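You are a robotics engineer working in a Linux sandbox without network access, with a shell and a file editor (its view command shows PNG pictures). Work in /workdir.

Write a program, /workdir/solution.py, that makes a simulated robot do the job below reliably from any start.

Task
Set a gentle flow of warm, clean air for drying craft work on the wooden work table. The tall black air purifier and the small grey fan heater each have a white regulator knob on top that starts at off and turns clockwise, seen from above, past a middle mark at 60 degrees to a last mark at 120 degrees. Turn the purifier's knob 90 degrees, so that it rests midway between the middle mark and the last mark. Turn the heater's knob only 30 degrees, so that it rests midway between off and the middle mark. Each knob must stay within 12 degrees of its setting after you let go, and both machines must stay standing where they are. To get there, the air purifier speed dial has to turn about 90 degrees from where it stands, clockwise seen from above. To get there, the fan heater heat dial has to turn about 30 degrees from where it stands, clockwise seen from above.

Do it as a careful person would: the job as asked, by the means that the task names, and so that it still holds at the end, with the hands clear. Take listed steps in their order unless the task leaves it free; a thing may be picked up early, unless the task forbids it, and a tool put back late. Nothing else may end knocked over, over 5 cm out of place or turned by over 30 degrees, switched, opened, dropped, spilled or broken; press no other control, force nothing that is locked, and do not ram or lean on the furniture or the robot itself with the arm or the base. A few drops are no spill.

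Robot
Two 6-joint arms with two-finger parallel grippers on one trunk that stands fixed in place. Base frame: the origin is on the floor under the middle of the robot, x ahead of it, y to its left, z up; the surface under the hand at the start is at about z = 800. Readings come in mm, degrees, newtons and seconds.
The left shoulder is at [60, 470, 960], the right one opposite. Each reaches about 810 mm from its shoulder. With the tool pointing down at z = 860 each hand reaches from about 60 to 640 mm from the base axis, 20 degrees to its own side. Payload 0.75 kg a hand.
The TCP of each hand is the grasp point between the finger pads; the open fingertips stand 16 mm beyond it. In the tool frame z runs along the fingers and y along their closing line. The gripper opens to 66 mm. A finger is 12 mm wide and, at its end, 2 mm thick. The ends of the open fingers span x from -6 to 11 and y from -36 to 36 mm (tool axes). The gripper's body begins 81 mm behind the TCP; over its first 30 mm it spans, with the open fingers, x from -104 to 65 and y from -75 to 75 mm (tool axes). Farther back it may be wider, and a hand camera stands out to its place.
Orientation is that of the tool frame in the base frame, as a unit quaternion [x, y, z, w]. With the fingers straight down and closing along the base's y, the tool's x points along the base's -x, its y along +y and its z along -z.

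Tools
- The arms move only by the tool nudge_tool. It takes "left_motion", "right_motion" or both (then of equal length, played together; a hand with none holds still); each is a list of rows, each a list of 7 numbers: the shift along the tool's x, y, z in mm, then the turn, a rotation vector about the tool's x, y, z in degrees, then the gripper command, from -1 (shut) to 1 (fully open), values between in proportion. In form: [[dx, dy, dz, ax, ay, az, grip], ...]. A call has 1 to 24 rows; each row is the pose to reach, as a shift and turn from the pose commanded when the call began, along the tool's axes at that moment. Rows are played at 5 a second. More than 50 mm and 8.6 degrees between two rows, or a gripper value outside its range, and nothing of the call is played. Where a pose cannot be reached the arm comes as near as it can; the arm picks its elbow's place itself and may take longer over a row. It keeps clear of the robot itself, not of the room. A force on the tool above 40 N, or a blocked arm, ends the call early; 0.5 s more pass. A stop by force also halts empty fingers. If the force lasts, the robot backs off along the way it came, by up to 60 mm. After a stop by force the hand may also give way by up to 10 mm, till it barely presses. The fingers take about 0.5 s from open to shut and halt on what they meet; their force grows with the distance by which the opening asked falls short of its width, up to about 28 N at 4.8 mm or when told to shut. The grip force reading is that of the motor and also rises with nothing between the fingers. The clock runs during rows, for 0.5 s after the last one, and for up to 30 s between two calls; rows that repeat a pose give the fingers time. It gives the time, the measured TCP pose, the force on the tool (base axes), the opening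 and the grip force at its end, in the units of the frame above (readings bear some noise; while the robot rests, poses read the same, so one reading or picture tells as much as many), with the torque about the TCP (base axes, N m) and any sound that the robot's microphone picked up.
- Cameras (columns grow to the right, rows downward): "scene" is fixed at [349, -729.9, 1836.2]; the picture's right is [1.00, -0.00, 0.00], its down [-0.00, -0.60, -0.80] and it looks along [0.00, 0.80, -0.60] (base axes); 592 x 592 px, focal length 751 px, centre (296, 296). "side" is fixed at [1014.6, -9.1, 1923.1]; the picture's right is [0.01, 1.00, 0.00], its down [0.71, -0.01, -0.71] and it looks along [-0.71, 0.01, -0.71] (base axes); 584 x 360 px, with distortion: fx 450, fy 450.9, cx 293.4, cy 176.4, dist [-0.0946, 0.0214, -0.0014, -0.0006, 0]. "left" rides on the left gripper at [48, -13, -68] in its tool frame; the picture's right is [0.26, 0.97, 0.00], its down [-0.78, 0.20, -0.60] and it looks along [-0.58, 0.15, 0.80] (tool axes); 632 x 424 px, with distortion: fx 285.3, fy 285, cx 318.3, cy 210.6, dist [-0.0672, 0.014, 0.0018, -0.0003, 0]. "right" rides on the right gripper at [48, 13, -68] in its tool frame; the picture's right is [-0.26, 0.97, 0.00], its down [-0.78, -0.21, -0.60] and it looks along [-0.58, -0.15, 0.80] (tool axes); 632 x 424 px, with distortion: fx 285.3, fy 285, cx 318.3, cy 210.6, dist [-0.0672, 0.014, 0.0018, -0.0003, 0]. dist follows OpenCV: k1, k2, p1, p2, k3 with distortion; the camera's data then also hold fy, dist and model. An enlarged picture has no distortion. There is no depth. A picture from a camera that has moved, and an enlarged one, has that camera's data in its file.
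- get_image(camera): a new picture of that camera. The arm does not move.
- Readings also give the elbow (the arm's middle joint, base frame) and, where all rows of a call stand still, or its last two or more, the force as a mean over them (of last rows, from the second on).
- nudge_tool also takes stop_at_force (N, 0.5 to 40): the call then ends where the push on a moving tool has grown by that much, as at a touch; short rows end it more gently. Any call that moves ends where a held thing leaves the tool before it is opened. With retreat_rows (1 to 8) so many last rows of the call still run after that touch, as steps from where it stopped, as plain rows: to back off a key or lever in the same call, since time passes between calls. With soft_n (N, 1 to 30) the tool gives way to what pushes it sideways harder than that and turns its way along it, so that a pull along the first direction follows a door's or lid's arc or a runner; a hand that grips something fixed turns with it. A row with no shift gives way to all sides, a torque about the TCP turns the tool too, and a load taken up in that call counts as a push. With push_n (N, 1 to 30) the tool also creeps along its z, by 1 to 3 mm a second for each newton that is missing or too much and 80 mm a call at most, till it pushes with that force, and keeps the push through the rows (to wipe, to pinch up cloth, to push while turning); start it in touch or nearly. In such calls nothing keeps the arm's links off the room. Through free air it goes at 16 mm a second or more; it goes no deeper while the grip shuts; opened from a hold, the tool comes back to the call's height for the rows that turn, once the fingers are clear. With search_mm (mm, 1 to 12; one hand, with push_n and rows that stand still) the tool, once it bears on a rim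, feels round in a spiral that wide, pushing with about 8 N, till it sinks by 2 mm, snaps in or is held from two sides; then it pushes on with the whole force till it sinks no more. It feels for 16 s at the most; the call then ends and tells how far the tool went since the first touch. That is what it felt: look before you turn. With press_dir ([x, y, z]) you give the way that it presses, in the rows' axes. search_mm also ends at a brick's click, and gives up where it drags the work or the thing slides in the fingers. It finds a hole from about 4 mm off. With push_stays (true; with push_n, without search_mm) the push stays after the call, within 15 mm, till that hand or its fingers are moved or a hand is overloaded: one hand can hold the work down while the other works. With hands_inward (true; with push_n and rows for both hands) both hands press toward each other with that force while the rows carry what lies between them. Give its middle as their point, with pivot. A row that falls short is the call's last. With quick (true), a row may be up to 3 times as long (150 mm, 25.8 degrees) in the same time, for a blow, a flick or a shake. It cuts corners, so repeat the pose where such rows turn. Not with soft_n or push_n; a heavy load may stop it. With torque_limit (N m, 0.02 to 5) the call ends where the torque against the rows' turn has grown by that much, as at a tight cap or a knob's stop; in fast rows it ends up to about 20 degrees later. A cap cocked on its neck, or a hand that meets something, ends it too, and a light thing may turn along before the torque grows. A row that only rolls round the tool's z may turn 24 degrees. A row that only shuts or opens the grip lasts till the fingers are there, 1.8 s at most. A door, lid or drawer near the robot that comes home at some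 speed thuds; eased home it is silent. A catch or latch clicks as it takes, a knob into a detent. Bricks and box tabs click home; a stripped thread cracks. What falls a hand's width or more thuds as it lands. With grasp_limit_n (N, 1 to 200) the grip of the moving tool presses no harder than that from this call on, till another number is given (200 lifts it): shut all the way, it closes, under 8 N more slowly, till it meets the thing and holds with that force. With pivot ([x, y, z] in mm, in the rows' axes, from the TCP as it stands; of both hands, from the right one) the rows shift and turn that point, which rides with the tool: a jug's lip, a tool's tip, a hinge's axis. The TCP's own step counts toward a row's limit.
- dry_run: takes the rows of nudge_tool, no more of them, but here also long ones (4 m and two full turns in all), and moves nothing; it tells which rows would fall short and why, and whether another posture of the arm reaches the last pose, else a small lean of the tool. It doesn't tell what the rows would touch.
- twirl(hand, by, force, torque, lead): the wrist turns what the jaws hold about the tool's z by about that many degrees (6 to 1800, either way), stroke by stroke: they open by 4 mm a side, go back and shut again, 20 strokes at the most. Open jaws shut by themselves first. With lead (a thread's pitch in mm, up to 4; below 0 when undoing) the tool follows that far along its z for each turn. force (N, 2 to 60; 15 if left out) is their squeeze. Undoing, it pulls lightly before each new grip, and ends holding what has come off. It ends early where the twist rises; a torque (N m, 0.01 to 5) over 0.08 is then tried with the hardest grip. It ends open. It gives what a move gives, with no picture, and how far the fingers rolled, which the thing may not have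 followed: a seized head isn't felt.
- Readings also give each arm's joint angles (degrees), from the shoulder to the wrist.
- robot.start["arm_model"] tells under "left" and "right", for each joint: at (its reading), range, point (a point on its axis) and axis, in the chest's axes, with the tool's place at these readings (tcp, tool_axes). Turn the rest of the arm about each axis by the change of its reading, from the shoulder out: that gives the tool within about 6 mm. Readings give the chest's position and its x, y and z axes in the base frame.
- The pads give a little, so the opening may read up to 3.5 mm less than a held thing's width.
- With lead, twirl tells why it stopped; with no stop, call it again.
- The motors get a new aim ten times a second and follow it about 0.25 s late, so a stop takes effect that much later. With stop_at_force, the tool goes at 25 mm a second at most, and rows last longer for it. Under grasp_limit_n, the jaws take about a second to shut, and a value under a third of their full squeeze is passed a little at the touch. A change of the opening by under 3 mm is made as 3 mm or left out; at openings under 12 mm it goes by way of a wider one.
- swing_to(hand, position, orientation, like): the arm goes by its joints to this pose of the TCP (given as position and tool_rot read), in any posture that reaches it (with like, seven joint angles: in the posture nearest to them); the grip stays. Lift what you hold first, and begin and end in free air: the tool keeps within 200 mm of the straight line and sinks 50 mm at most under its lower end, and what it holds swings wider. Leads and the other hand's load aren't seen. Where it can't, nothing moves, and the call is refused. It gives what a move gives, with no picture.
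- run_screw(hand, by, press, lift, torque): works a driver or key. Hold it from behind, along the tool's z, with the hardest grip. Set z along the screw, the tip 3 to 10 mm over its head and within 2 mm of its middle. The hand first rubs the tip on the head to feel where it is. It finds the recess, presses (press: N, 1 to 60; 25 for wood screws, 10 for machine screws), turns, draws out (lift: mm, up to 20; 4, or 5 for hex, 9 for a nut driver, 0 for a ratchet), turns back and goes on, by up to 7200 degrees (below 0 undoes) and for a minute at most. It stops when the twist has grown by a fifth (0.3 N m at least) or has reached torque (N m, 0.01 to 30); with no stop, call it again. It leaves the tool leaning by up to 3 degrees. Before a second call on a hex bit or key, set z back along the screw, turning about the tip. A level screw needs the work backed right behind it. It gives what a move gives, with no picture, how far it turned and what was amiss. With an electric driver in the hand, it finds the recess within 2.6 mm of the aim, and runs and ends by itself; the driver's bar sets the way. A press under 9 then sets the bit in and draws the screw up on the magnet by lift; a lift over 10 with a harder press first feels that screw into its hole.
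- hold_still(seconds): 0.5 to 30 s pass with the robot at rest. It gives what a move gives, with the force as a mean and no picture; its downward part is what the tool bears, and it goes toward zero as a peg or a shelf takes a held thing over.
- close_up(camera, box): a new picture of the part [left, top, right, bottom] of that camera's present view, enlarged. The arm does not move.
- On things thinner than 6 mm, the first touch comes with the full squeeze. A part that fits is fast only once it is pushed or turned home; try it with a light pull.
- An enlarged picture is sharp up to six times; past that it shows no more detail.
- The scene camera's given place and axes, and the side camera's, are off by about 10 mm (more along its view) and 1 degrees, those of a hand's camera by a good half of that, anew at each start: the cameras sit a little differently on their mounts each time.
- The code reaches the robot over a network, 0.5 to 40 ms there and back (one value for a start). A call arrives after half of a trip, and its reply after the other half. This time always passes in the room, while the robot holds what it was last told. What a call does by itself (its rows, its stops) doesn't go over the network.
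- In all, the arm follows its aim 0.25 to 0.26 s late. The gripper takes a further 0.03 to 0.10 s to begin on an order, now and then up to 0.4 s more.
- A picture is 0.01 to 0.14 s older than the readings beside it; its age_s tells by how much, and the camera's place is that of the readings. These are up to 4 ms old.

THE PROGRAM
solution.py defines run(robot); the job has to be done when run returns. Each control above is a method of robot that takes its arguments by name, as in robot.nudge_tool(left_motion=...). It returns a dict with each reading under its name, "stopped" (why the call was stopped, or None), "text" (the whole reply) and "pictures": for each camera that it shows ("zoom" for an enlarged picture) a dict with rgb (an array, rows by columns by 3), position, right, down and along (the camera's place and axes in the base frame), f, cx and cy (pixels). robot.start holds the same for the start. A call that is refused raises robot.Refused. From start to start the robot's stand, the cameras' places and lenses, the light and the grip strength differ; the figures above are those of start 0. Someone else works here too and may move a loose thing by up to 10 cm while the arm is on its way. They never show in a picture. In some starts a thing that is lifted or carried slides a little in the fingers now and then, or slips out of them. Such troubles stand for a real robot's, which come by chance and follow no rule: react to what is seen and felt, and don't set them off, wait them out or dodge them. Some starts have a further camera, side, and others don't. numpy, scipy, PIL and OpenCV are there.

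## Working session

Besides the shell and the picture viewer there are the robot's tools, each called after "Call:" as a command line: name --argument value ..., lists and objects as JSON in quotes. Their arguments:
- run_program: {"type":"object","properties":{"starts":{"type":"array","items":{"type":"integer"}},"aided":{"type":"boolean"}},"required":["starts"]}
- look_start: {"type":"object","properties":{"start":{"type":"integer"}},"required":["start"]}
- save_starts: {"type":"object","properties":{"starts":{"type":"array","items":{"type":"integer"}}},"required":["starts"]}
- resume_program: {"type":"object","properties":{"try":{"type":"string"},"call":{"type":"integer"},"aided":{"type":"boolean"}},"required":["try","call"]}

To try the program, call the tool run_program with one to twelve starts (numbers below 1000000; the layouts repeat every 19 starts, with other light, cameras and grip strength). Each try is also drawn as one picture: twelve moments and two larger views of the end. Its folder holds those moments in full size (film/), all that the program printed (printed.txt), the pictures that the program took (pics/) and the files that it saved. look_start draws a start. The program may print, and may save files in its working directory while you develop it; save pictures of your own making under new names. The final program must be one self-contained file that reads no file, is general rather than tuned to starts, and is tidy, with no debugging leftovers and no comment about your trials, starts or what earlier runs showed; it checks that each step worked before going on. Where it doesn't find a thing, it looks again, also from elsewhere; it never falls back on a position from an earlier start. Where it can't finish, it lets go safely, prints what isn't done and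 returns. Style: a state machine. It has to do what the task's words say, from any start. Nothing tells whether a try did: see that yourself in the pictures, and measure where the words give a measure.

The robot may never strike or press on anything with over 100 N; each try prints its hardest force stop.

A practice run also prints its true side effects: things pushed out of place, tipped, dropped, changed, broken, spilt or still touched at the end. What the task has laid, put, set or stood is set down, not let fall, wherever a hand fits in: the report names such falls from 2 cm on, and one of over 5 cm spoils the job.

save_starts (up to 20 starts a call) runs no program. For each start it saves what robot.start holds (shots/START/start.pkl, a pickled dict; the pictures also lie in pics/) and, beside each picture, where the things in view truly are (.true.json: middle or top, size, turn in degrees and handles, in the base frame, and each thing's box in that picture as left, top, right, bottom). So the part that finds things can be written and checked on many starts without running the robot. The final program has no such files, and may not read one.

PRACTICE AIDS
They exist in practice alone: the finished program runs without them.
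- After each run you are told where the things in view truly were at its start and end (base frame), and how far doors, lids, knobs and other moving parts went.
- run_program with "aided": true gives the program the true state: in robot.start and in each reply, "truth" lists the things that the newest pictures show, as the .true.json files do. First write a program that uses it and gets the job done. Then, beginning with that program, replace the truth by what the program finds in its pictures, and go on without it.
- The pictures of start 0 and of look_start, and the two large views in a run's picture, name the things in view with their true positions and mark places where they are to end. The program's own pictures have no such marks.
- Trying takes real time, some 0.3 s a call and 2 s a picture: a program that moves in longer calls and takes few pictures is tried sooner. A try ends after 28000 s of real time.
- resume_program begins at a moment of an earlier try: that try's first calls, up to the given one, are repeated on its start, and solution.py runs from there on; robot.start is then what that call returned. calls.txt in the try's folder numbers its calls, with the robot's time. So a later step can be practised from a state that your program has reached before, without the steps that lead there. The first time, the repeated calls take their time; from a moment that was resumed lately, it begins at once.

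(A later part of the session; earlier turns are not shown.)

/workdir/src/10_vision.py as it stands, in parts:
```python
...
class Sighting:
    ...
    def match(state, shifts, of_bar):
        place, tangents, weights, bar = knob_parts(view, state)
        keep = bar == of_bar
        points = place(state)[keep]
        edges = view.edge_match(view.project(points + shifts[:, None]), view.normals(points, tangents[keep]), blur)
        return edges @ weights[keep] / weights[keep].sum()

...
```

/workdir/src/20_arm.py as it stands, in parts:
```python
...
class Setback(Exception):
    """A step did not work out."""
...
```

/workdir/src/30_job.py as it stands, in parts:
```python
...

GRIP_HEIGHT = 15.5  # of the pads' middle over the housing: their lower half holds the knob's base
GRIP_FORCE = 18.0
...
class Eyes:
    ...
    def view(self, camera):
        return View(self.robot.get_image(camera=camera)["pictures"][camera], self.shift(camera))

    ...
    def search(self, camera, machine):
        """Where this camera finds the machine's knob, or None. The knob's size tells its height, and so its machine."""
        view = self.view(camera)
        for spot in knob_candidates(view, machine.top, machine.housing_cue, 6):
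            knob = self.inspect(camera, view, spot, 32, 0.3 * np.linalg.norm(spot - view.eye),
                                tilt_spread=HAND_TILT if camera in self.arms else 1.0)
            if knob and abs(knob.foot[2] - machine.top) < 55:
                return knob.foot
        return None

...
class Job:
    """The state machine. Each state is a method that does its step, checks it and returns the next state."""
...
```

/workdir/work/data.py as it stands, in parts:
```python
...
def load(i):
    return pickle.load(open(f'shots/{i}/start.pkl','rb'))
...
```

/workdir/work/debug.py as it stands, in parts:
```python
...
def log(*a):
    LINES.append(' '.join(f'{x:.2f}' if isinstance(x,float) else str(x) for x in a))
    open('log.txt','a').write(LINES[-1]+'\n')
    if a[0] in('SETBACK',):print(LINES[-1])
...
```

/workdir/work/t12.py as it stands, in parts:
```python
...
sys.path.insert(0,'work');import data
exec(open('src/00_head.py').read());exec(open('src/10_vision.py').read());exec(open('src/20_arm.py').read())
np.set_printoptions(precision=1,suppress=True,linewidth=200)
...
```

```bash
cd /workdir && cat > work/stats.py <<'E'
import sys,re,glob,numpy as np
np.set_printoptions(precision=1,suppress=True,linewidth=200)
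for d in sys.argv[1:]:
    L=open(d+'/log.txt').read().splitlines()
    def vec(l,key):return np.array(re.search(key+r' \[([^\]]*)\]',l).group(1).split(),float)
    S=[l for l in L if re.match(r'  (in|wind|shut|turn|off|lifted) ',l)]
    z=[vec(l,' at')[2] for l in S if l.split()[0] in('shut','turn')]
    zall=[vec(l,' at')[2] for l in S if l.split()[0] in('shut','turn','wind','in')]
    w=[float(re.search(r' w ([\d.]+)',l).group(1)) for l in S if l.split()[0] in('shut','turn')]
    F=[np.linalg.norm(vec(l,' F')) for l in S]
    lean=[float(re.search(r' lean ([\d.]+)',l).group(1)) for l in S if l.split()[0]=='in']
    q=[(l.split()[1],)+tuple(map(float,l.split()[-2:])) for l in L if l.startswith('  look') and l.split()[1] in('left','right')]
    print(d,'z grip %.1f-%.1f all %.1f-%.1f w %.1f-%.1f Fmax %.0f'%(min(z),max(z),min(zall),max(zall),min(w),max(w),max(F)),'winds',sum(l.split()[0]=='wind' for l in S),'strokes',len(z)//2,'lean',lean,'hand q min %.2f %.2f'%(min(x[1] for x in q),min(x[2] for x in q)),'setbacks',sum('SETBACK' in l for l in L))
    print('     ',[l[9:] for l in L if l.startswith('measured') and 'true 0.0' not in l],[l for l in L if l.startswith('fingers')])
E
python work/stats.py runs/013_*; cat runs/013_start1001/log.txt
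```

```text
runs/013_start10 z grip 11.8-16.6 all 9.9-23.3 w 35.7-36.3 Fmax 33 winds 15 strokes 7 lean [61.9, 44.5] hand q min 0.51 0.37 setbacks 0
      ['air purifier [84.2 87.1] 85.67 true 88.6', 'fan heater [26.3 28.4] 27.35 true 28.1'] ['fingers left [ 4.1 -2.  -3.5] 0.65', 'fingers right [ 1.7  4.9 -7.3] 0.74']
runs/013_start1001 z grip 13.6-19.2 all 13.4-19.2 w 35.2-36.3 Fmax 28 winds 15 strokes 8 lean [61.3, 61.3, 44.3] hand q min 0.42 0.36 setbacks 0
      ['air purifier [83.  84.7] 83.85 true 86.2', 'air purifier [94.3 90.6] 92.46 true 91.8', 'fan heater [28.6 28.7] 28.67 true 29.3'] ['fingers left [11.2 -0.5 -4.9] 0.65', 'fingers right [-5.9 -4.5  8. ] 0.70']
runs/013_start1011 z grip 13.5-21.5 all 12.2-21.5 w 35.0-36.5 Fmax 25 winds 17 strokes 7 lean [61.7, 45.4] hand q min 0.43 0.31 setbacks 0
      ['air purifier [88.  89.3] 88.66 true 90.4', 'fan heater [29.  30.9] 29.94 true 30.0'] ['fingers left [ 1.5 -2.9 -2.2] 0.61', 'fingers right [  7.1   1.2 -10.1] 0.64']
runs/013_start1016 z grip 14.4-18.6 all 12.5-19.0 w 36.0-36.7 Fmax 15 winds 14 strokes 7 lean [45.8, 29.4] hand q min 0.44 0.35 setbacks 0
      ['air purifier [91.5 92.2] 91.85 true 91.5', 'fan heater [28.1 31.1] 29.60 true 31.4'] ['fingers left [ 0.2 -1.4  7. ] 0.65', 'fingers right [ 2.8 -2.6  3. ] 0.58']
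runs/013_start13 z grip 12.0-16.7 all 12.0-19.9 w 35.7-36.5 Fmax 30 winds 11 strokes 7 lean [61.7, 44.5] hand q min 0.47 0.35 setbacks 0
      ['air purifier [88.4 87.4] 87.89 true 88.1', 'fan heater [26.4 27.8] 27.10 true 29.6'] ['fingers left [11.2 -3.3 -5.2] 0.65', 'fingers right [ 1.7 -0.2  3.8] 0.73']
runs/013_start22 z grip 13.9-21.1 all 13.8-21.1 w 35.5-36.3 Fmax 24 winds 12 strokes 7 lean [43.7, 29.6] hand q min 0.44 0.36 setbacks 0
      ['air purifier [87.3 89.8] 88.54 true 89.3', 'fan heater [24.1 28.8] 26.47 true 28.2'] ['fingers left [ 4.7 -3.3 -6.8] 0.64', 'fingers right [ 2.3 -4.1  1.3] 0.69']
runs/013_start4 z grip 13.3-18.1 all 13.3-20.4 w 35.7-36.4 Fmax 29 winds 11 strokes 7 lean [61.4, 45.7] hand q min 0.49 0.40 setbacks 0
      ['air purifier [86.1] 86.07 true 89.7', 'fan heater [29.  29.5] 29.22 true 29.7'] ['fingers left [ 0.7 -4.8 -1.5] 0.66', 'fingers right [ 4.5  4.8 -3. ] 0.71']
runs/013_start9 z grip 13.6-17.1 all 13.2-18.2 w 35.6-36.8 Fmax 20 winds 11 strokes 7 lean [46.6, 29.7] hand q min 0.47 0.33 setbacks 0
      ['air purifier [88.9 90.8] 89.82 true 91.5', 'fan heater [29.4 29.2] 29.31 true 30.4'] ['fingers left [-8.4  3.2 12.5] 0.67', 'fingers right [-4.2  5.7  0.3] 0.74']
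== next_knob
== find
  look scene s32 foot [ 646.8  199.5 1169.6] off [-20.7  12.  -23.4] ang -0.7 tilt [-0.3 -0.6] q 0.63 0.20
== approach
fingers left [11.2 -0.5 -4.9] 0.65
  off    aim [-120.     0.    87.5] at [-121.4   -0.6   82.9] phi 0.0 lean 54.0 sh 4.7 el 61.1 w 55.9 F [-16.5   0.9 -12.9] count 0.0 true 0.0 
== measure
  look left s45 foot [ 649.7  202.2 1188.6] off [ 3.   2.7 19. ] ang -0.7 tilt [0.2 1.3] q 0.42 0.46
  off    aim [-120.    -0.    87.5] at [-121.5   -1.8   82.8] phi -0.0 lean 54.1 sh 8.0 el 52.0 w 55.9 F [-16.9  -0.7 -14.6] count 0.0 true 0.0 
  look left s15 foot [ 649.3  202.3 1188.7] off [ 0. -0.  0.] ang -1.0 tilt [0.8 2.4] q 0.51 0.41
  look scene s35 foot [ 647.   199.3 1169.8] off [ -5.7  -1.7 -24.3] ang -1.2 tilt [ 0.1 -0.5] q 0.62 0.33
measured air purifier [-0.1  0.1] 0.00 true 0.0
== straddle
  look left s12 foot [ 652.1  203.2 1190.5] off [ 0.7  1.7 -2.2] ang 0.2 tilt [0.3 2. ] q 0.52 0.50
  in     aim [-2.7  1.1 28.7] at [ 0.8 -1.1 16.6] phi -0.0 lean 61.3 sh 27.4 el 40.7 w 55.9 F [4.4 0.2 2.3] count 0.0 true 0.0 
== stroke
  wind   aim [-3.5  2.3 27.3] at [ 0.3  3.9 18.3] phi 9.8 lean 62.7 sh 27.3 el 41.4 w 55.9 F [14.6 -0.1 11.3] count 0.0 true 0.0 
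  wind   aim [-3.8 -1.6 24.4] at [-0.3 -0.8 16.5] phi 9.9 lean 62.3 sh 27.3 el 41.5 w 55.9 F [-4.1  1.6 -3. ] count 0.0 true 0.0 
  shut   aim [-3.8 -1.6 24.4] at [-1.1  1.8 17.1] phi 10.4 lean 62.1 sh 27.5 el 41.0 w 35.4 F [-20.6   4.2 -10.1] count 0.0 true 0.4 
  turn   aim [-3.8 -0.9 24.7] at [-0.6 -0.3 18. ] phi -9.5 lean 62.3 sh 27.4 el 41.1 w 35.4 F [ 9.5  0.8 10.7] count 0.0 true 19.4 
== stroke
  wind   aim [-3.  -0.9 21.6] at [-0.5  0.  16.7] phi 9.5 lean 62.2 sh 27.3 el 41.5 w 56.4 F [12.3 -0.2 10.5] count 19.9 true 19.4 
  shut   aim [-3.  -0.9 21.6] at [-0.1  1.7 13.6] phi 10.1 lean 62.2 sh 27.3 el 42.1 w 36.1 F [11.8  0.3  6.7] count 19.9 true 19.4 
  turn   aim [-3.  -1.3 22.2] at [-0.2 -0.8 15.3] phi -10.0 lean 62.0 sh 27.7 el 41.0 w 36.1 F [-12.5  -2.2  -2.6] count 19.9 true 38.9 
== stroke
  wind   aim [-2.5 -1.4 21.5] at [ 1.1 -0.7 14.3] phi 9.3 lean 62.1 sh 27.5 el 41.6 w 56.1 F [-1.   0.8 -0.8] count 40.0 true 38.9 
  shut   aim [-2.5 -1.4 21.5] at [ 1.1  1.8 13.8] phi 9.7 lean 62.3 sh 27.5 el 41.8 w 36.1 F [17.7 -0.1 13.4] count 40.0 true 39.1 
  turn   aim [-2.6 -1.6 22. ] at [ 1.1 -1.  15.1] phi -10.4 lean 62.7 sh 27.3 el 42.0 w 36.1 F [21.6  1.8 17.6] count 40.0 true 58.4 
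== stroke
  wind   aim [-3.3 -0.4 21.4] at [-1.4  1.  19. ] phi 9.4 lean 62.3 sh 27.3 el 41.2 w 55.9 F [-0.4  0.7  1.4] count 60.1 true 59.8 
  wind   aim [-1.9 -1.4 17.9] at [-0.4 -0.7 13.5] phi 10.1 lean 62.1 sh 27.2 el 42.2 w 55.9 F [3.5 0.3 4.3] count 60.1 true 59.8 
  wind   aim [-1.6 -0.6 20. ] at [-0.3 -0.7 13.5] phi 10.1 lean 62.2 sh 27.2 el 42.2 w 55.9 F [-3.2  1.1 -0.6] count 60.1 true 59.8 
  shut   aim [-1.6 -0.6 20. ] at [-0.1  1.6 13.8] phi 10.2 lean 62.2 sh 27.3 el 42.1 w 36.1 F [-8.6  1.3 -0.1] count 60.1 true 60.2 
  turn   aim [-1.6  0.3 20.4] at [ 0.  -0.7 15.1] phi -9.5 lean 62.3 sh 27.1 el 42.2 w 36.1 F [ 1.  -1.7  3. ] count 60.1 true 79.1 
== stroke
  wind   aim [-2.   0.6 20.1] at [-0.2  1.9 13.6] phi 5.1 lean 61.4 sh 27.0 el 42.0 w 56.1 F [ 5.6 -0.2  5.2] count 79.8 true 79.2 
  wind   aim [-1.8 -1.4 22. ] at [-0.1  0.5 13.4] phi 4.9 lean 61.4 sh 27.1 el 41.9 w 56.1 F [-22.7   2.3 -14.6] count 79.8 true 79.2 
  wind   aim [-1.7 -1.9 24.1] at [ 0.  -0.7 16.4] phi 5.1 lean 61.8 sh 27.1 el 41.5 w 56.1 F [-22.7   2.1 -13.5] count 79.8 true 79.2 
  shut   aim [-1.7 -1.9 24.1] at [-0.1  1.  18.5] phi 5.3 lean 62.0 sh 27.1 el 41.2 w 35.4 F [-7.4  0.8  0.7] count 79.8 true 78.6 
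  turn   aim [-1.7 -1.6 24.4] at [ 0.2 -0.5 19.2] phi -4.6 lean 61.8 sh 27.4 el 40.5 w 35.2 F [6.5 0.5 7.2] count 79.8 true 86.2 
== withdraw
  lifted aim [-32.   -2.5  90.8] at [-19.6  -1.7  64.1] phi -4.8 lean 65.9 sh 23.1 el 41.1 w 56.1 F [16.5  1.1  6.8] count 89.8 true 86.2 
  off    aim [-120.     0.    87.5] at [-120.4   -1.1   84.8] phi -0.1 lean 54.1 sh 8.8 el 50.5 w 56.1 F [-17.4   1.7 -15.9] count 89.8 true 86.2 
== measure
  look left s45 foot [ 648.8  202.3 1189.8] off [-1.6 -1.2  2.2] ang -84.2 tilt [0.3 0.6] q 0.52 0.36
  look scene s35 foot [ 647.3  199.1 1170.2] off [ -2.3  -2.7 -20.9] ang -85.8 tilt [-0.3 -0.6] q 0.63 0.35
measured air purifier [83.  84.7] 83.85 true 86.2
== straddle
  look left s12 foot [ 651.8  203.3 1190.5] off [ 2.5  1.3 -0.2] ang -85.4 tilt [0.5 1.9] q 0.53 0.56
  in     aim [-2.2  0.9 28.2] at [ 0.9 -0.6 17.8] phi -0.0 lean 61.3 sh 27.6 el 40.1 w 56.1 F [-18.3   1.1 -12.8] count 83.8 true 86.2 
== stroke
  wind   aim [-3.1  1.3 25.8] at [ 0.9  1.9 17.6] phi 2.9 lean 61.4 sh 27.6 el 40.3 w 56.1 F [12.8  1.5  9.4] count 83.8 true 86.2 
  wind   aim [-3.9 -0.5 23.7] at [-0.1  0.7 14.2] phi 3.0 lean 60.6 sh 27.6 el 40.5 w 56.1 F [-2.5  0.5 -1.5] count 83.8 true 86.2 
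  shut   aim [-3.9 -0.5 23.7] at [-0.2  0.9 14.1] phi 3.3 lean 60.6 sh 27.5 el 40.5 w 36.3 F [-2.1  2.1  0.5] count 83.8 true 86.0 
  turn   aim [-3.9 -0.5 23.9] at [-0.4  0.1 14.6] phi -2.7 lean 60.5 sh 27.6 el 40.3 w 36.3 F [-18.4  -0.4  -9.1] count 83.8 true 91.8 
== withdraw
  lifted aim [-34.2  -1.1  90. ] at [-21.9  -0.1  63.8] phi -2.6 lean 64.9 sh 23.1 el 40.4 w 56.4 F [ 1.8  0.3 -7.3] count 89.9 true 91.8 
  off    aim [-120.    -0.    87.5] at [-121.2   -1.    83.4] phi -0.0 lean 54.3 sh 8.2 el 51.7 w 56.4 F [-16.3  -0.5 -15.5] count 89.9 true 91.8 
== measure
  look left s45 foot [ 648.1  202.4 1190.6] off [-1.9 -1.3  2.9] ang -95.5 tilt [-0.6 -2.2] q 0.52 0.43
  look scene s35 foot [ 647.7  198.9 1170.6] off [  2.9  -4.4 -15.4] ang -91.7 tilt [-0.2 -0.6] q 0.62 0.36
measured air purifier [94.3 90.6] 92.46 true 91.8
== park
== next_knob
== find
  look scene s32 foot [ 604.  -168.7  980.9] off [-21.    1.3 -42.1] ang 0.6 tilt [ 0.9 -0.2] q 0.47 0.56
== approach
fingers right [-5.9 -4.5  8. ] 0.70
  off    aim [-120.    -0.    87.5] at [-123.7   -0.3   84.1] phi -0.4 lean 35.1 sh 4.1 el 89.3 w 55.9 F [-16.4  -1.5  -5.1] count 0.0 true 0.0 
== measure
  look right s45 foot [ 624.3 -167.8 1021.1] off [20.3  0.9 40.2] ang -1.7 tilt [0.9 1.1] q 0.59 0.52
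  off    aim [-120.    -0.    87.5] at [-123.4    1.4   81.9] phi 0.1 lean 44.0 sh 2.8 el 87.1 w 55.9 F [-15.9   0.9  -6.1] count 0.0 true 0.0 
  look right s15 foot [ 621.6 -166.9 1021.5] off [-2.   0.3  0.1] ang -1.7 tilt [1.  1.6] q 0.59 0.44
  look scene s35 foot [ 610.1 -168.8  989.9] off [-13.7  -0.5 -33.7] ang 0.2 tilt [ 0.4 -0.1] q 0.53 0.60
measured fan heater [ 1. -1.] 0.00 true 0.0
== straddle
  look right s12 foot [ 620.6 -166.6 1023.8] off [-2.4  1.1  0.8] ang -1.6 tilt [0.6 2.1] q 0.59 0.42
  in     aim [ 1.2 -0.3 27.8] at [ 1.2 -0.3 16.1] phi -0.2 lean 44.3 sh 28.5 el 62.1 w 55.9 F [-0.1  0.4  1.1] count 0.0 true 0.0 
== stroke
  wind   aim [ 0.1 -0.3 27.5] at [ 1.5  0.6 18.8] phi 9.9 lean 45.4 sh 28.5 el 62.1 w 55.9 F [ 1.6  0.9 -0.3] count 0.0 true 0.0 
  wind   aim [-1.3 -0.9 24.2] at [-0.6  0.1 14.9] phi 10.1 lean 44.7 sh 28.5 el 62.5 w 55.9 F [-5.1  1.6 -3. ] count 0.0 true 0.0 
  shut   aim [-1.3 -0.9 24.2] at [-0.7  1.1 14.9] phi 10.3 lean 44.9 sh 28.5 el 62.5 w 35.9 F [ 9.5 -1.   5.8] count 0.0 true 0.2 
  turn   aim [-1.5 -0.8 23.5] at [-0.7  0.4 14.9] phi -10.0 lean 44.7 sh 28.5 el 62.5 w 35.9 F [2.6 1.  2.6] count 0.0 true 19.7 
== stroke
  wind   aim [-0.7 -1.2 24.6] at [-0.  -0.5 15.3] phi 4.7 lean 44.1 sh 28.5 el 62.1 w 55.9 F [-12.2   1.6  -4. ] count 20.3 true 19.7 
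  shut   aim [-0.7 -1.2 24.6] at [ 0.2  0.6 15.4] phi 4.9 lean 44.1 sh 28.5 el 62.1 w 35.4 F [-0.9  0.9  0.8] count 20.3 true 19.8 
  turn   aim [-0.7 -1.  24.4] at [ 0.1  0.2 15.3] phi -4.8 lean 43.9 sh 28.5 el 62.1 w 35.4 F [0.6 0.1 0.5] count 20.3 true 29.3 
== withdraw
  lifted aim [-13.5  -1.3  90.6] at [-8.6 -1.1 63.5] phi -4.8 lean 48.3 sh 24.2 el 62.1 w 55.4 F [ 8.8 -0.3 -2.9] count 30.0 true 29.3 
  off    aim [-120.    -0.    87.5] at [-123.2    1.6   83.6] phi -0.1 lean 44.0 sh 2.3 el 87.2 w 55.4 F [-16.2   0.7  -6.8] count 30.0 true 29.3 
== measure
  look right s45 foot [ 621.8 -167.2 1021.2] off [ 3.1 -1.1 -0. ] ang -29.4 tilt [1.4 1.7] q 0.58 0.53
  look scene s35 foot [ 611.8 -169.   992.1] off [-12.5   0.3 -31. ] ang -29.4 tilt [-0.8  0.4] q 0.53 0.37
measured fan heater [28.6 28.7] 28.67 true 29.3
== park
== next_knob
== review
  look scene s35 foot [ 647.6  199.  1170.5] off [  2.8  -4.3 -15.6] ang -91.9 tilt [-0.1 -0.6] q 0.62 0.37
review air purifier [0.8]
  look scene s35 foot [ 605.6 -168.7  983. ] off [-18.7   0.5 -40.1] ang -29.4 tilt [-0.2 -0.1] q 0.48 0.38
review fan heater [-1.3]
```

```bash
cd /workdir && for s in 1011 22; do echo "### $s"; grep -E '^  (in|wind|shut|turn|look)' runs/013_start$s/log.txt | cut -c1-170; done; grep -h "look scene" runs/013_*/log.txt | awk '{print $(NF-1), $NF, $3}' | sort | head -30
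```

```text
### 1011
  look scene s32 foot [ 657.1  213.7 1191.4] off [-0.4  1.2 -1.6] ang -1.9 tilt [-0.1 -0.7] q 0.62 0.23
  look left s45 foot [ 649.4  199.9 1191.1] off [ -7.8 -13.8  -0.4] ang -3.1 tilt [ 2.  -0.7] q 0.43 0.39
  look scene s35 foot [ 657.   213.9 1191.3] off [ 8.6 16.9 -0.7] ang -2.0 tilt [ 0.  -0.7] q 0.62 0.24
  look left s12 foot [ 651.6  203.6 1192.4] off [2.8 5.3 0.6] ang -1.4 tilt [ 2.2 -0.3] q 0.56 0.39
  in     aim [-1.6 -1.4 24.4] at [ 1.1 -3.6 16.6] phi -0.2 lean 61.7 sh 26.8 el 41.8 w 56.0 F [-17.9  -1.1 -12.9] count 0.0 true 0.0 
  wind   aim [-2.6  2.  23. ] at [ 0.7  2.6 15.7] phi 10.2 lean 62.8 sh 26.8 el 42.7 w 56.0 F [5.9 0.3 3.9] count 0.0 true 0.0 
  wind   aim [-3.3 -0.6 22.8] at [-0.2  0.6 13.6] phi 9.9 lean 62.2 sh 26.8 el 42.8 w 56.0 F [-10.    1.9  -7.6] count 0.0 true 0.0 
  wind   aim [-3.1 -1.2 24.7] at [-0.3 -0.3 14.1] phi 10.0 lean 62.3 sh 26.8 el 42.7 w 56.0 F [-15.7   2.8  -9.6] count 0.0 true 0.0 
  shut   aim [-3.1 -1.2 24.7] at [-0.5  1.7 14.6] phi 10.1 lean 62.2 sh 27.0 el 42.2 w 35.9 F [4.  1.1 5.5] count 0.0 true 0.5 
  turn   aim [-3.1 -0.8 24.7] at [ 0.2  0.4 16.7] phi -9.3 lean 62.4 sh 26.9 el 42.1 w 35.9 F [10.2  1.1  9.6] count 0.0 true 19.6 
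  wind   aim [-2.7 -0.5 22.8] at [ 1.   1.  14.1] phi 9.9 lean 62.7 sh 26.8 el 42.9 w 55.9 F [14.7 -0.  11.2] count 19.5 true 19.6 
  wind   aim [-3.7 -1.5 24.2] at [-0.3 -0.8 15.6] phi 10.4 lean 62.5 sh 26.8 el 42.5 w 55.9 F [-18.9   3.  -13.7] count 19.5 true 19.6 
  shut   aim [-3.7 -1.5 24.2] at [-1.1  1.4 19.2] phi 10.5 lean 62.6 sh 26.8 el 41.9 w 35.3 F [14.6 -0.7 14.1] count 19.5 true 20.7 
  turn   aim [-3.7 -0.9 24.2] at [-1.4  0.7 21.5] phi -9.5 lean 62.7 sh 26.8 el 41.3 w 35.2 F [ 0.9 -0.   2.2] count 19.5 true 40.5 
  wind   aim [-2.1 -2.  17.3] at [-0.2 -0.9 12.3] phi 9.7 lean 62.1 sh 26.8 el 43.0 w 56.2 F [12.1 -0.6 10. ] count 39.4 true 40.5 
  wind   aim [-1.9 -1.1 20.5] at [ 0.4 -1.  12.4] phi 10.3 lean 62.5 sh 26.7 el 43.2 w 56.2 F [3.4 0.5 3.2] count 39.4 true 40.5 
  wind   aim [-2.3 -0.2 23.6] at [-0.7 -0.7 16.8] phi 10.4 lean 62.6 sh 26.8 el 42.4 w 56.2 F [-20.3   2.3 -13.9] count 39.4 true 40.5 
  shut   aim [-2.3 -0.2 23.6] at [-0.4  1.5 17.4] phi 10.4 lean 62.7 sh 26.8 el 42.3 w 35.6 F [3.  1.4 4.3] count 39.4 true 41.2 
  turn   aim [-2.4  0.9 23.9] at [-0.8  0.5 19.6] phi -9.7 lean 62.9 sh 26.7 el 42.2 w 35.6 F [ 9.1  0.2 10. ] count 39.4 true 61.0 
  wind   aim [-2.2  0.2 19.8] at [-0.4  1.4 17.1] phi 9.8 lean 62.7 sh 26.6 el 42.8 w 55.6 F [-4.4  1.7 -1.1] count 59.6 true 60.6 
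  wind   aim [-1.8 -1.2 18.2] at [-0.4 -0.7 15.3] phi 10.4 lean 62.7 sh 26.6 el 43.0 w 55.6 F [8.4 0.7 8.4] count 59.6 true 60.6 
  shut   aim [-1.8 -1.2 18.2] at [-0.4  1.6 14.6] phi 10.6 lean 62.7 sh 26.5 el 43.3 w 36.2 F [-14.2   2.2  -0.7] count 59.6 true 60.9 
  turn   aim [-1.9 -0.6 18.9] at [-0.6  0.7 16.7] phi -9.6 lean 62.7 sh 26.5 el 42.8 w 36.1 F [-11.5  -1.3   0.6] count 59.6 true 80.7 
  wind   aim [-1.2 -1.9 16.8] at [ 0.4 -0.2 12.8] phi 4.4 lean 61.6 sh 26.5 el 43.0 w 56.2 F [-2.6  0.6 -0.9] count 79.8 true 80.7 
  wind   aim [-1.6 -1.7 19.5] at [ 0.4 -0.6 13.3] phi 5.0 lean 61.6 sh 26.5 el 43.0 w 56.2 F [-7.8  2.  -4.5] count 79.8 true 80.7 
  wind   aim [-2.  -1.1 21.6] at [ 0.1 -0.4 14.6] phi 5.6 lean 61.8 sh 26.5 el 42.8 w 56.2 F [-20.2   2.7 -13.9] count 79.8 true 80.7 
  shut   aim [-2.  -1.1 21.6] at [ 0.1  1.2 14.3] phi 5.5 lean 61.8 sh 26.5 el 42.7 w 36.5 F [-12.7  -0.5  -1.1] count 79.8 true 80.8 
  turn   aim [-2.1 -1.2 21.8] at [-0.2  0.4 15.5] phi -4.8 lean 61.6 sh 26.6 el 42.2 w 36.4 F [-16.8  -0.3  -5.2] count 79.8 true 90.4 
  look left s45 foot [ 648.2  200.5 1192.8] off [-3.7 -5.1  1.6] ang -90.6 tilt [ 1.9 -2. ] q 0.54 0.46
  look scene s35 foot [ 657.4  213.4 1191.8] off [12.3 15.8  1. ] ang -91.8 tilt [ 0.  -0.8] q 0.61 0.30
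  look scene s32 foot [ 615.2 -151.2 1011.5] off [ -9.8   3.8 -11.5] ang -1.3 tilt [0.8 0.1] q 0.59 0.61
  look right s45 foot [ 623.7 -161.4 1028.5] off [  8.6 -10.2  17. ] ang 0.6 tilt [-1.4 -2.3] q 0.52 0.44
  look scene s35 foot [ 615.1 -151.2 1011.4] off [ -5.9   8.6 -13.9] ang -1.2 tilt [0.9 0.2] q 0.60 0.63
  look right s12 foot [ 620.2 -160.7 1027. ] off [-2.1 -0.1  0.7] ang 2.9 tilt [-1.1 -0.7] q 0.54 0.31
  in     aim [ 1.  -1.2 26.4] at [ 0.4 -0.8 16.6] phi 0.3 lean 45.4 sh 28.0 el 63.0 w 56.0 F [-12.7   0.4  -5. ] count 0.0 true 0.0 
  wind   aim [ 0.6 -0.8 25.3] at [ 2.  -0.2 20.3] phi 9.5 lean 47.2 sh 28.0 el 63.2 w 56.0 F [10.9  1.6  7.3] count 0.0 true 0.0 
  wind   aim [-1.3 -0.6 20.5] at [-0.2  0.3 14.2] phi 10.0 lean 46.5 sh 28.0 el 64.0 w 56.0 F [7.7 0.2 4.7] count 0.0 true 0.0 
  shut   aim [-1.3 -0.6 20.5] at [-0.7  0.1 13.5] phi 10.2 lean 46.3 sh 28.0 el 64.0 w 36.0 F [2.5 1.6 2.3] count 0.0 true -0.0 
  turn   aim [-1.4 -0.5 19.9] at [-0.1  1.3 16.1] phi -9.7 lean 46.3 sh 28.0 el 63.4 w 36.0 F [6.2 1.  5.1] count 0.0 true 20.2 
  wind   aim [-1.2 -2.  19.9] at [-1.4 -1.1 12.2] phi 4.7 lean 45.1 sh 27.9 el 63.7 w 56.0 F [-18.4   2.2  -6.8] count 19.9 true 20.2 
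  wind   aim [ 0.2 -0.9 23.2] at [ 0.2 -0.5 16.5] phi 5.1 lean 45.8 sh 28.0 el 63.2 w 56.0 F [-8.7 -0.2 -1.3] count 19.9 true 20.2 
  shut   aim [ 0.2 -0.9 23.2] at [ 0.2  0.2 18.1] phi 5.3 lean 45.7 sh 28.0 el 62.8 w 35.0 F [-12.    1.6   0.6] count 19.9 true 20.2 
  turn   aim [ 0.1 -0.3 23. ] at [ 1.1  0.1 19.7] phi -4.3 lean 46.0 sh 28.0 el 62.7 w 35.0 F [-4.3 -0.   1.3] count 19.9 true 30.0 
  look right s45 foot [ 625.4 -162.2 1027.9] off [ 4.6 -0.4  0.9] ang -29.3 tilt [-0.7 -3.1] q 0.50 0.47
  look scene s35 foot [ 617.1 -152.1 1013.1] off [-3.7  9.  -9.4] ang -31.2 tilt [ 0.2 -0.2] q 0.59 0.45
  look scene s35 foot [ 657.5  213.4 1191.9] off [12.4 15.7  1.1] ang -91.8 tilt [ 0.1 -0.8] q 0.61 0.30
  look scene s35 foot [ 617.2 -152.2 1013.3] off [-3.5  8.9 -9.2] ang -31.2 tilt [ 0.  -0.4] q 0.59 0.46
### 22
  look scene s32 foot [ 492.2  208.4 1197.6] off [ 4.7 -1.6  4.6] ang 0.5 tilt [-0.2 -0.1] q 0.63 0.19
  look left s45 foot [ 495.4  200.6 1185. ] off [  3.2  -7.7 -12.5] ang 0.5 tilt [-3.1  3.7] q 0.44 0.36
  look scene s35 foot [ 492.   208.4 1197.5] off [-9.7  2.5  8.8] ang 0.6 tilt [-0.2 -0.1] q 0.63 0.19
  look left s12 foot [ 499.3  205.5 1189.8] off [-0.1  1.6  2.1] ang 1.2 tilt [-3.3  5.3] q 0.51 0.50
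  in     aim [-1.4  1.5 23.4] at [ 0.7  0.8 15.5] phi 0.0 lean 43.7 sh 6.6 el 62.1 w 55.9 F [-1.7 -0.5 -3.3] count 0.0 true 0.0 
  wind   aim [-2.1  0.8 23.3] at [ 0.2  0.7 19.2] phi 10.2 lean 44.9 sh 6.4 el 62.2 w 55.9 F [-0.9  1.  -1.4] count 0.0 true 0.0 
  wind   aim [-2.3  0.1 19.6] at [ 0.1  0.1 17. ] phi 9.8 lean 44.6 sh 6.4 el 62.5 w 55.9 F [ 8.3 -0.3  6.8] count 0.0 true 0.0 
  shut   aim [-2.3  0.1 19.6] at [ 0.1  1.  16.5] phi 10.1 lean 44.6 sh 6.4 el 62.6 w 35.9 F [12.9 -0.6 14.1] count 0.0 true 0.1 
  turn   aim [-2.3 -0.2 20.7] at [-0.  -1.7 21.1] phi -10.2 lean 45.4 sh 6.2 el 62.5 w 35.9 F [14.4  1.  19. ] count 0.0 true 19.8 
  wind   aim [-2.1  1.8 18.3] at [-2.   2.7 17.1] phi 10.0 lean 44.7 sh 5.9 el 63.2 w 55.8 F [-3.3  0.3 -2.3] count 20.3 true 19.8 
  wind   aim [-0.2 -0.8 16.7] at [-0.2 -1.  16.1] phi 9.9 lean 44.9 sh 6.0 el 63.5 w 55.8 F [4.8 0.5 9.2] count 20.3 true 19.8 
  shut   aim [-0.2 -0.8 16.7] at [-0.3  0.9 15.9] phi 10.2 lean 45.1 sh 6.0 el 63.6 w 36.1 F [-4.3 -0.1 -0.4] count 20.3 true 20.4 
  turn   aim [-0.1 -0.8 17.7] at [-0.2 -2.  19.6] phi -9.5 lean 45.4 sh 5.9 el 63.0 w 36.1 F [ 3.9 -1.2 10. ] count 20.3 true 39.4 
  wind   aim [-0.   1.3 13.5] at [-0.6  1.3 15.8] phi 9.8 lean 45.1 sh 5.8 el 63.9 w 56.1 F [2.4 1.3 6.5] count 40.0 true 39.5 
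  shut   aim [-0.   1.3 13.5] at [-0.7  0.8 14.8] phi 10.0 lean 44.9 sh 5.8 el 64.0 w 36.1 F [-3.7  0.6  0.1] count 40.0 true 39.4 
  turn   aim [-0.   1.5 14.1] at [-0.2 -1.9 18.7] phi -9.5 lean 45.7 sh 5.7 el 63.7 w 36.1 F [-5.2 -1.9  2.5] count 40.0 true 58.2 
  wind   aim [ 0.6  1.6 14.4] at [ 0.2  2.5 14.3] phi 10.5 lean 45.0 sh 6.0 el 63.9 w 56.1 F [-11.5   3.1  -7.3] count 59.5 true 59.9 
  wind   aim [ 0.4 -0.8 15.6] at [ 0.7  0.1 13.8] phi 10.4 lean 44.9 sh 6.1 el 63.8 w 56.1 F [-16.    2.3 -13.8] count 59.5 true 59.9 
  shut   aim [ 0.4 -0.8 15.6] at [ 0.7  0.9 13.9] phi 10.5 lean 44.9 sh 6.1 el 63.7 w 36.3 F [-2.9  0.2  2.3] count 59.5 true 60.0 
  turn   aim [ 0.4 -0.7 16.2] at [ 0.9 -2.  18.5] phi -9.8 lean 45.5 sh 6.0 el 63.3 w 36.3 F [ 3.7 -0.7  9.7] count 59.5 true 79.7 
  wind   aim [-0.3  1.  16.6] at [-1.   2.  14.1] phi 5.0 lean 44.0 sh 5.8 el 63.7 w 56.2 F [-3.1  1.4 -2. ] count 79.9 true 79.7 
  wind   aim [ 0.7 -1.1 18. ] at [-1.  -0.6 14.3] phi 5.1 lean 44.1 sh 5.8 el 63.7 w 56.2 F [-3.9  1.2 -1.1] count 79.9 true 79.7 
  shut   aim [ 0.7 -1.1 18. ] at [-0.8  0.1 14.7] phi 5.1 lean 44.3 sh 5.9 el 63.6 w 36.1 F [-10.5   1.6   0.1] count 79.9 true 79.7 
  turn   aim [ 0.7 -0.9 18.1] at [-0.7 -1.2 16.7] phi -4.6 lean 44.5 sh 5.8 el 63.3 w 36.0 F [-13.5  -1.4  -1.8] count 79.9 true 89.3 
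  look left s45 foot [ 493.8  202.  1187.8] off [-0.2 -0.2  1.9] ang -86.7 tilt [-3.5  3.6] q 0.48 0.36
  look scene s35 foot [ 493.   207.9 1198.5] off [-6.5  0.2  8.3] ang -89.3 tilt [ 0.4 -0.6] q 0.62 0.23
  look scene s32 foot [ 443.5 -154.7  998.1] off [ -9.    0.3 -24.9] ang 0.3 tilt [1.6 0.3] q 0.52 0.61
  look right s45 foot [ 471.4 -163.6 1020.7] off [27.9 -8.9 22.6] ang 3.2 tilt [-2.3 -0.9] q 0.50 0.48
  look right s15 foot [ 470.4 -167.4 1020.7] off [-1.3 -2.8  0.4] ang 2.9 tilt [-3.8 -0.5] q 0.56 0.43
  look scene s35 foot [ 446.1 -154.8 1001.7] off [-23.6   6.9 -22.8] ang -2.1 tilt [-0.4  0.1] q 0.59 0.55
  look right s12 foot [ 471.2 -167.5 1022.3] off [ 1.2 -3.4 -1.2] ang 3.1 tilt [-3.6  0.7] q 0.57 0.39
  in     aim [ 2.5 -1.  24.5] at [ 1.5 -2.2 17.5] phi -0.1 lean 29.6 sh 10.5 el 83.3 w 55.9 F [-6.8 -1.1 -3.2] count 0.0 true 0.0 
  wind   aim [ 1.2  1.  22.8] at [ 1.4  2.4 18.4] phi 10.1 lean 30.3 sh 10.5 el 83.3 w 55.9 F [-4.5  0.2 -2.4] count 0.0 true 0.0 
  wind   aim [-0.2 -1.4 19.9] at [ 0.8  0.3 15.8] phi 10.2 lean 30.1 sh 10.5 el 83.8 w 55.9 F [10.8  0.7  5.9] count 0.0 true 0.0 
  shut   aim [-0.2 -1.4 19.9] at [ 0.6 -0.5 15.7] phi 10.2 lean 30.1 sh 10.5 el 83.8 w 36.1 F [ 1.1  1.3 -0.1] count 0.0 true -0.0 
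  turn   aim [-0.4 -1.5 19.6] at [ 1.  -2.1 16.8] phi -9.5 lean 30.1 sh 10.4 el 83.7 w 36.1 F [-1.7 -0.4  0.1] count 0.0 true 19.4 
  wind   aim [ 0.4  0.9 18.8] at [ 0.6  1.4 16.1] phi 5.2 lean 29.7 sh 10.5 el 83.7 w 56.1 F [-2.6  1.4 -1.3] count 19.8 true 19.4 
  shut   aim [ 0.4  0.9 18.8] at [ 1.4 -0.6 16.2] phi 5.0 lean 29.9 sh 10.5 el 83.8 w 35.5 F [-0.6  0.2  1.4] count 19.8 true 18.8 
  turn   aim [ 0.3  0.9 18.6] at [ 1.5 -1.6 16.7] phi -4.5 lean 30.0 sh 10.4 el 83.8 w 35.5 F [ 0.8 -1.6  3.4] count 19.8 true 28.2 
  look right s45 foot [ 470.4 -167.6 1019.7] off [-0.2  3.2  1.6] ang -23.7 tilt [-1.8 -0.5] q 0.55 0.52
  look scene s35 foot [ 446.3 -155.1 1002.1] off [-23.3   9.7 -19. ] ang -28.4 tilt [-0.2 -0.2] q 0.58 0.47
  look scene s35 foot [ 493.   207.9 1198.5] off [-6.5  0.3  8.2] ang -89.2 tilt [ 0.4 -0.6] q 0.62 0.23
  look scene s35 foot [ 446.5 -154.9 1002.4] off [-23.2   9.9 -18.8] ang -28.1 tilt [ 0.3 -0.1] q 0.53 0.44
0.47 0.56 s32
0.48 0.38 s35
0.51 0.36 s35
0.51 0.62 s32
0.52 0.61 s32
0.53 0.37 s35
0.53 0.44 s35
0.53 0.60 s35
0.58 0.46 s35
0.58 0.47 s35
0.59 0.36 s35
0.59 0.41 s35
0.59 0.45 s35
0.59 0.46 s35
0.59 0.53 s32
0.59 0.55 s35
0.59 0.59 s35
0.59 0.61 s32
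0.60 0.28 s35
0.60 0.28 s35
0.60 0.37 s32
0.60 0.37 s35
0.60 0.38 s32
0.60 0.42 s35
0.60 0.63 s35
0.61 0.30 s35
0.61 0.30 s35
0.61 0.39 s32
0.61 0.39 s35
0.61 0.44 s35
```

View /workdir/runs/013_start22/film.png

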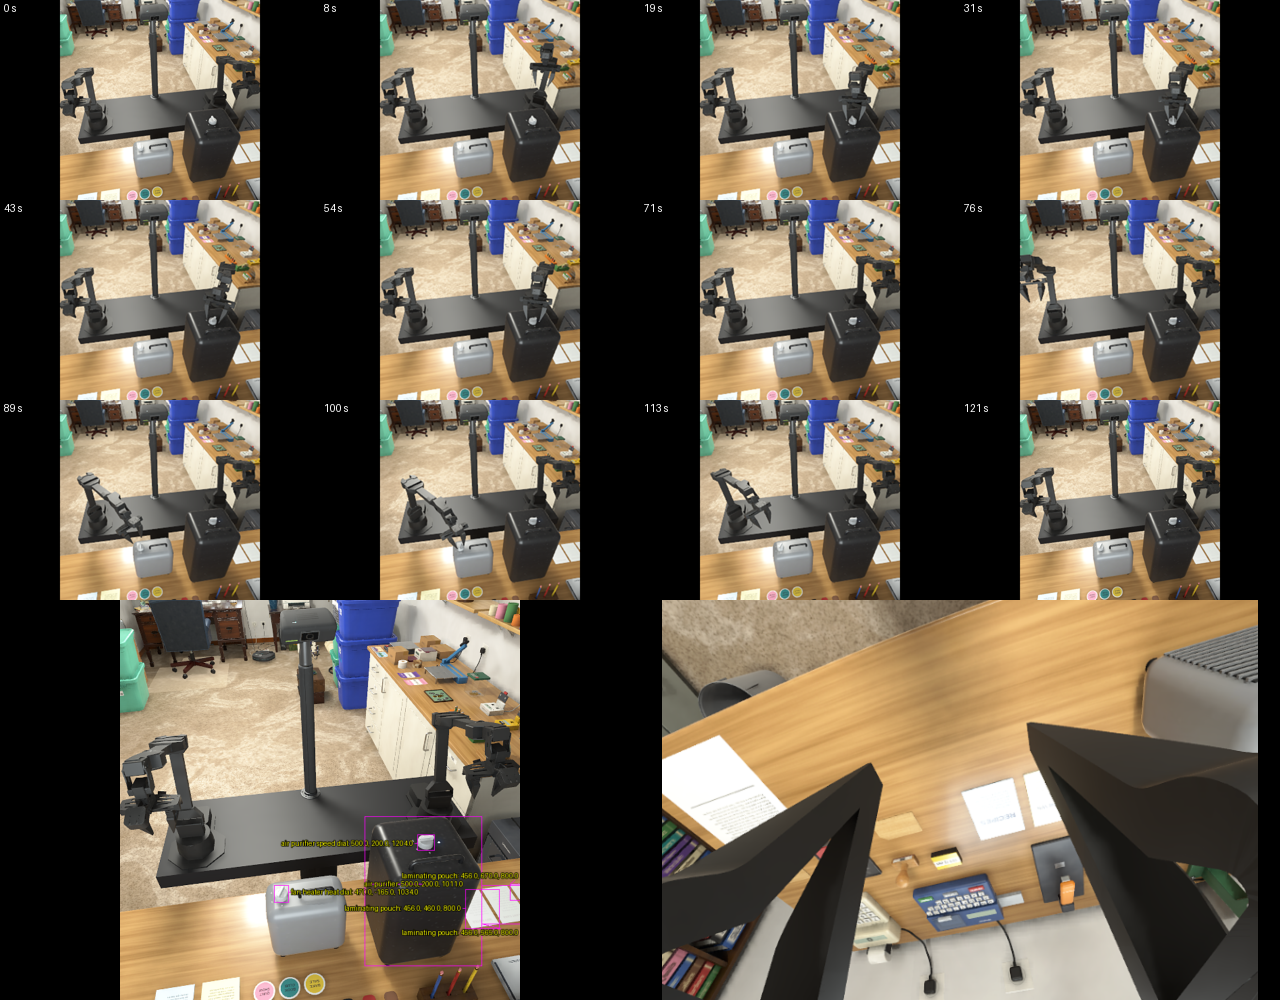

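```bash
cd /workdir && cat > work/sub.py <<'E'
def sub(path, old, new):
    s=open(path).read()
    assert s.count(old)==1,(path,old,s.count(old))
    open(path,'w').write(s.replace(old,new))
V,A,J='src/10_vision.py','src/20_arm.py','src/30_job.py'
E
python - <<'E'
exec(open('work/sub.py').read())
sub(J,'GRIP_HEIGHT = 15.5','GRIP_HEIGHT = 14.5')
sub(J,'''            if knob and abs(knob.foot[2] - machine.top) < 55:
                return knob.foot
''','''            if knob and abs(knob.foot[2] - machine.top) < 80:
                sight = knob.foot - view.eye
                return knob.foot if camera in self.arms else view.eye + sight * (machine.top - view.eye[2]) / sight[2]
''')
E
cat > work/mkscen.py <<'E'
import sys
sys.path.insert(0,'work');import data
plan=eval(sys.argv[1])
table={round(float(data.load(i)['pictures']['scene']['position'][0]),1):v for i,v in plan.items()}
assert len(table)==len(plan)
open('work/scen.py','w').write('\n\nTABLE = %r\n'%table+'''
_run = run
def run(robot):
    scen = TABLE[round(float(robot.start["pictures"]["scene"]["position"][0]), 1)]
    print("scenario", scen)
    if "noside" in scen:
        robot.start["pictures"].pop("side", None)
    if "nofixed" in scen:
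        robot.start["pictures"].pop("side", None); robot.start["pictures"].pop("scene", None)
    if "shift" in scen:
        find = Job.find
        def find_(self):
            state = find(self)
            if self.machine.setbacks == 0:
                self.machine.foot = self.machine.foot + np.array(scen["shift"])
            return state
        find_.__name__ = "find"; Job.find = find_
    if "over" in scen:
        straddle = Job.straddle
        def straddle_(self):
            if self.machine.rounds == 0:
                self.machine.turned -= scen["over"]
            return straddle(self)
        straddle_.__name__ = "straddle"; Job.straddle = straddle_
    if "break" in scen:
        check, count = Job.check_hold, {}
        def check_(self):
            count[self.machine.name] = count.get(self.machine.name, 0) + 1
            if count[self.machine.name] == scen["break"]:
                self.arm.aim = self.arm.pose
                raise Setback("made-up stop")
            check(self)
        Job.check_hold = check_
    if "high" in scen:
        sight, seen = Job.sight, set()
        def sight_(self, sideways, *a):
            knob = sight(self, sideways, *a)
            if sideways == 12 and self.machine.name not in seen:
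                seen.add(self.machine.name); self.machine.foot = self.machine.foot + np.array(scen["high"])
            return knob
        Job.sight = sight_
    _run(robot)
''')
E
python work/mkscen.py "{3:{'nofixed':1},15:{'nofixed':1},5:{'nofixed':1},6:{'noside':1,'shift':(90,30,0)},20:{'noside':1,'shift':(-50,-80,0)},8:{'over':18},23:{'break':2},12:{'break':3},11:{'high':(0,0,10)},29:{'high':(0,0,-9)}}" && work/build.sh debug work/scen.py
```

```text
867 solution.py
```

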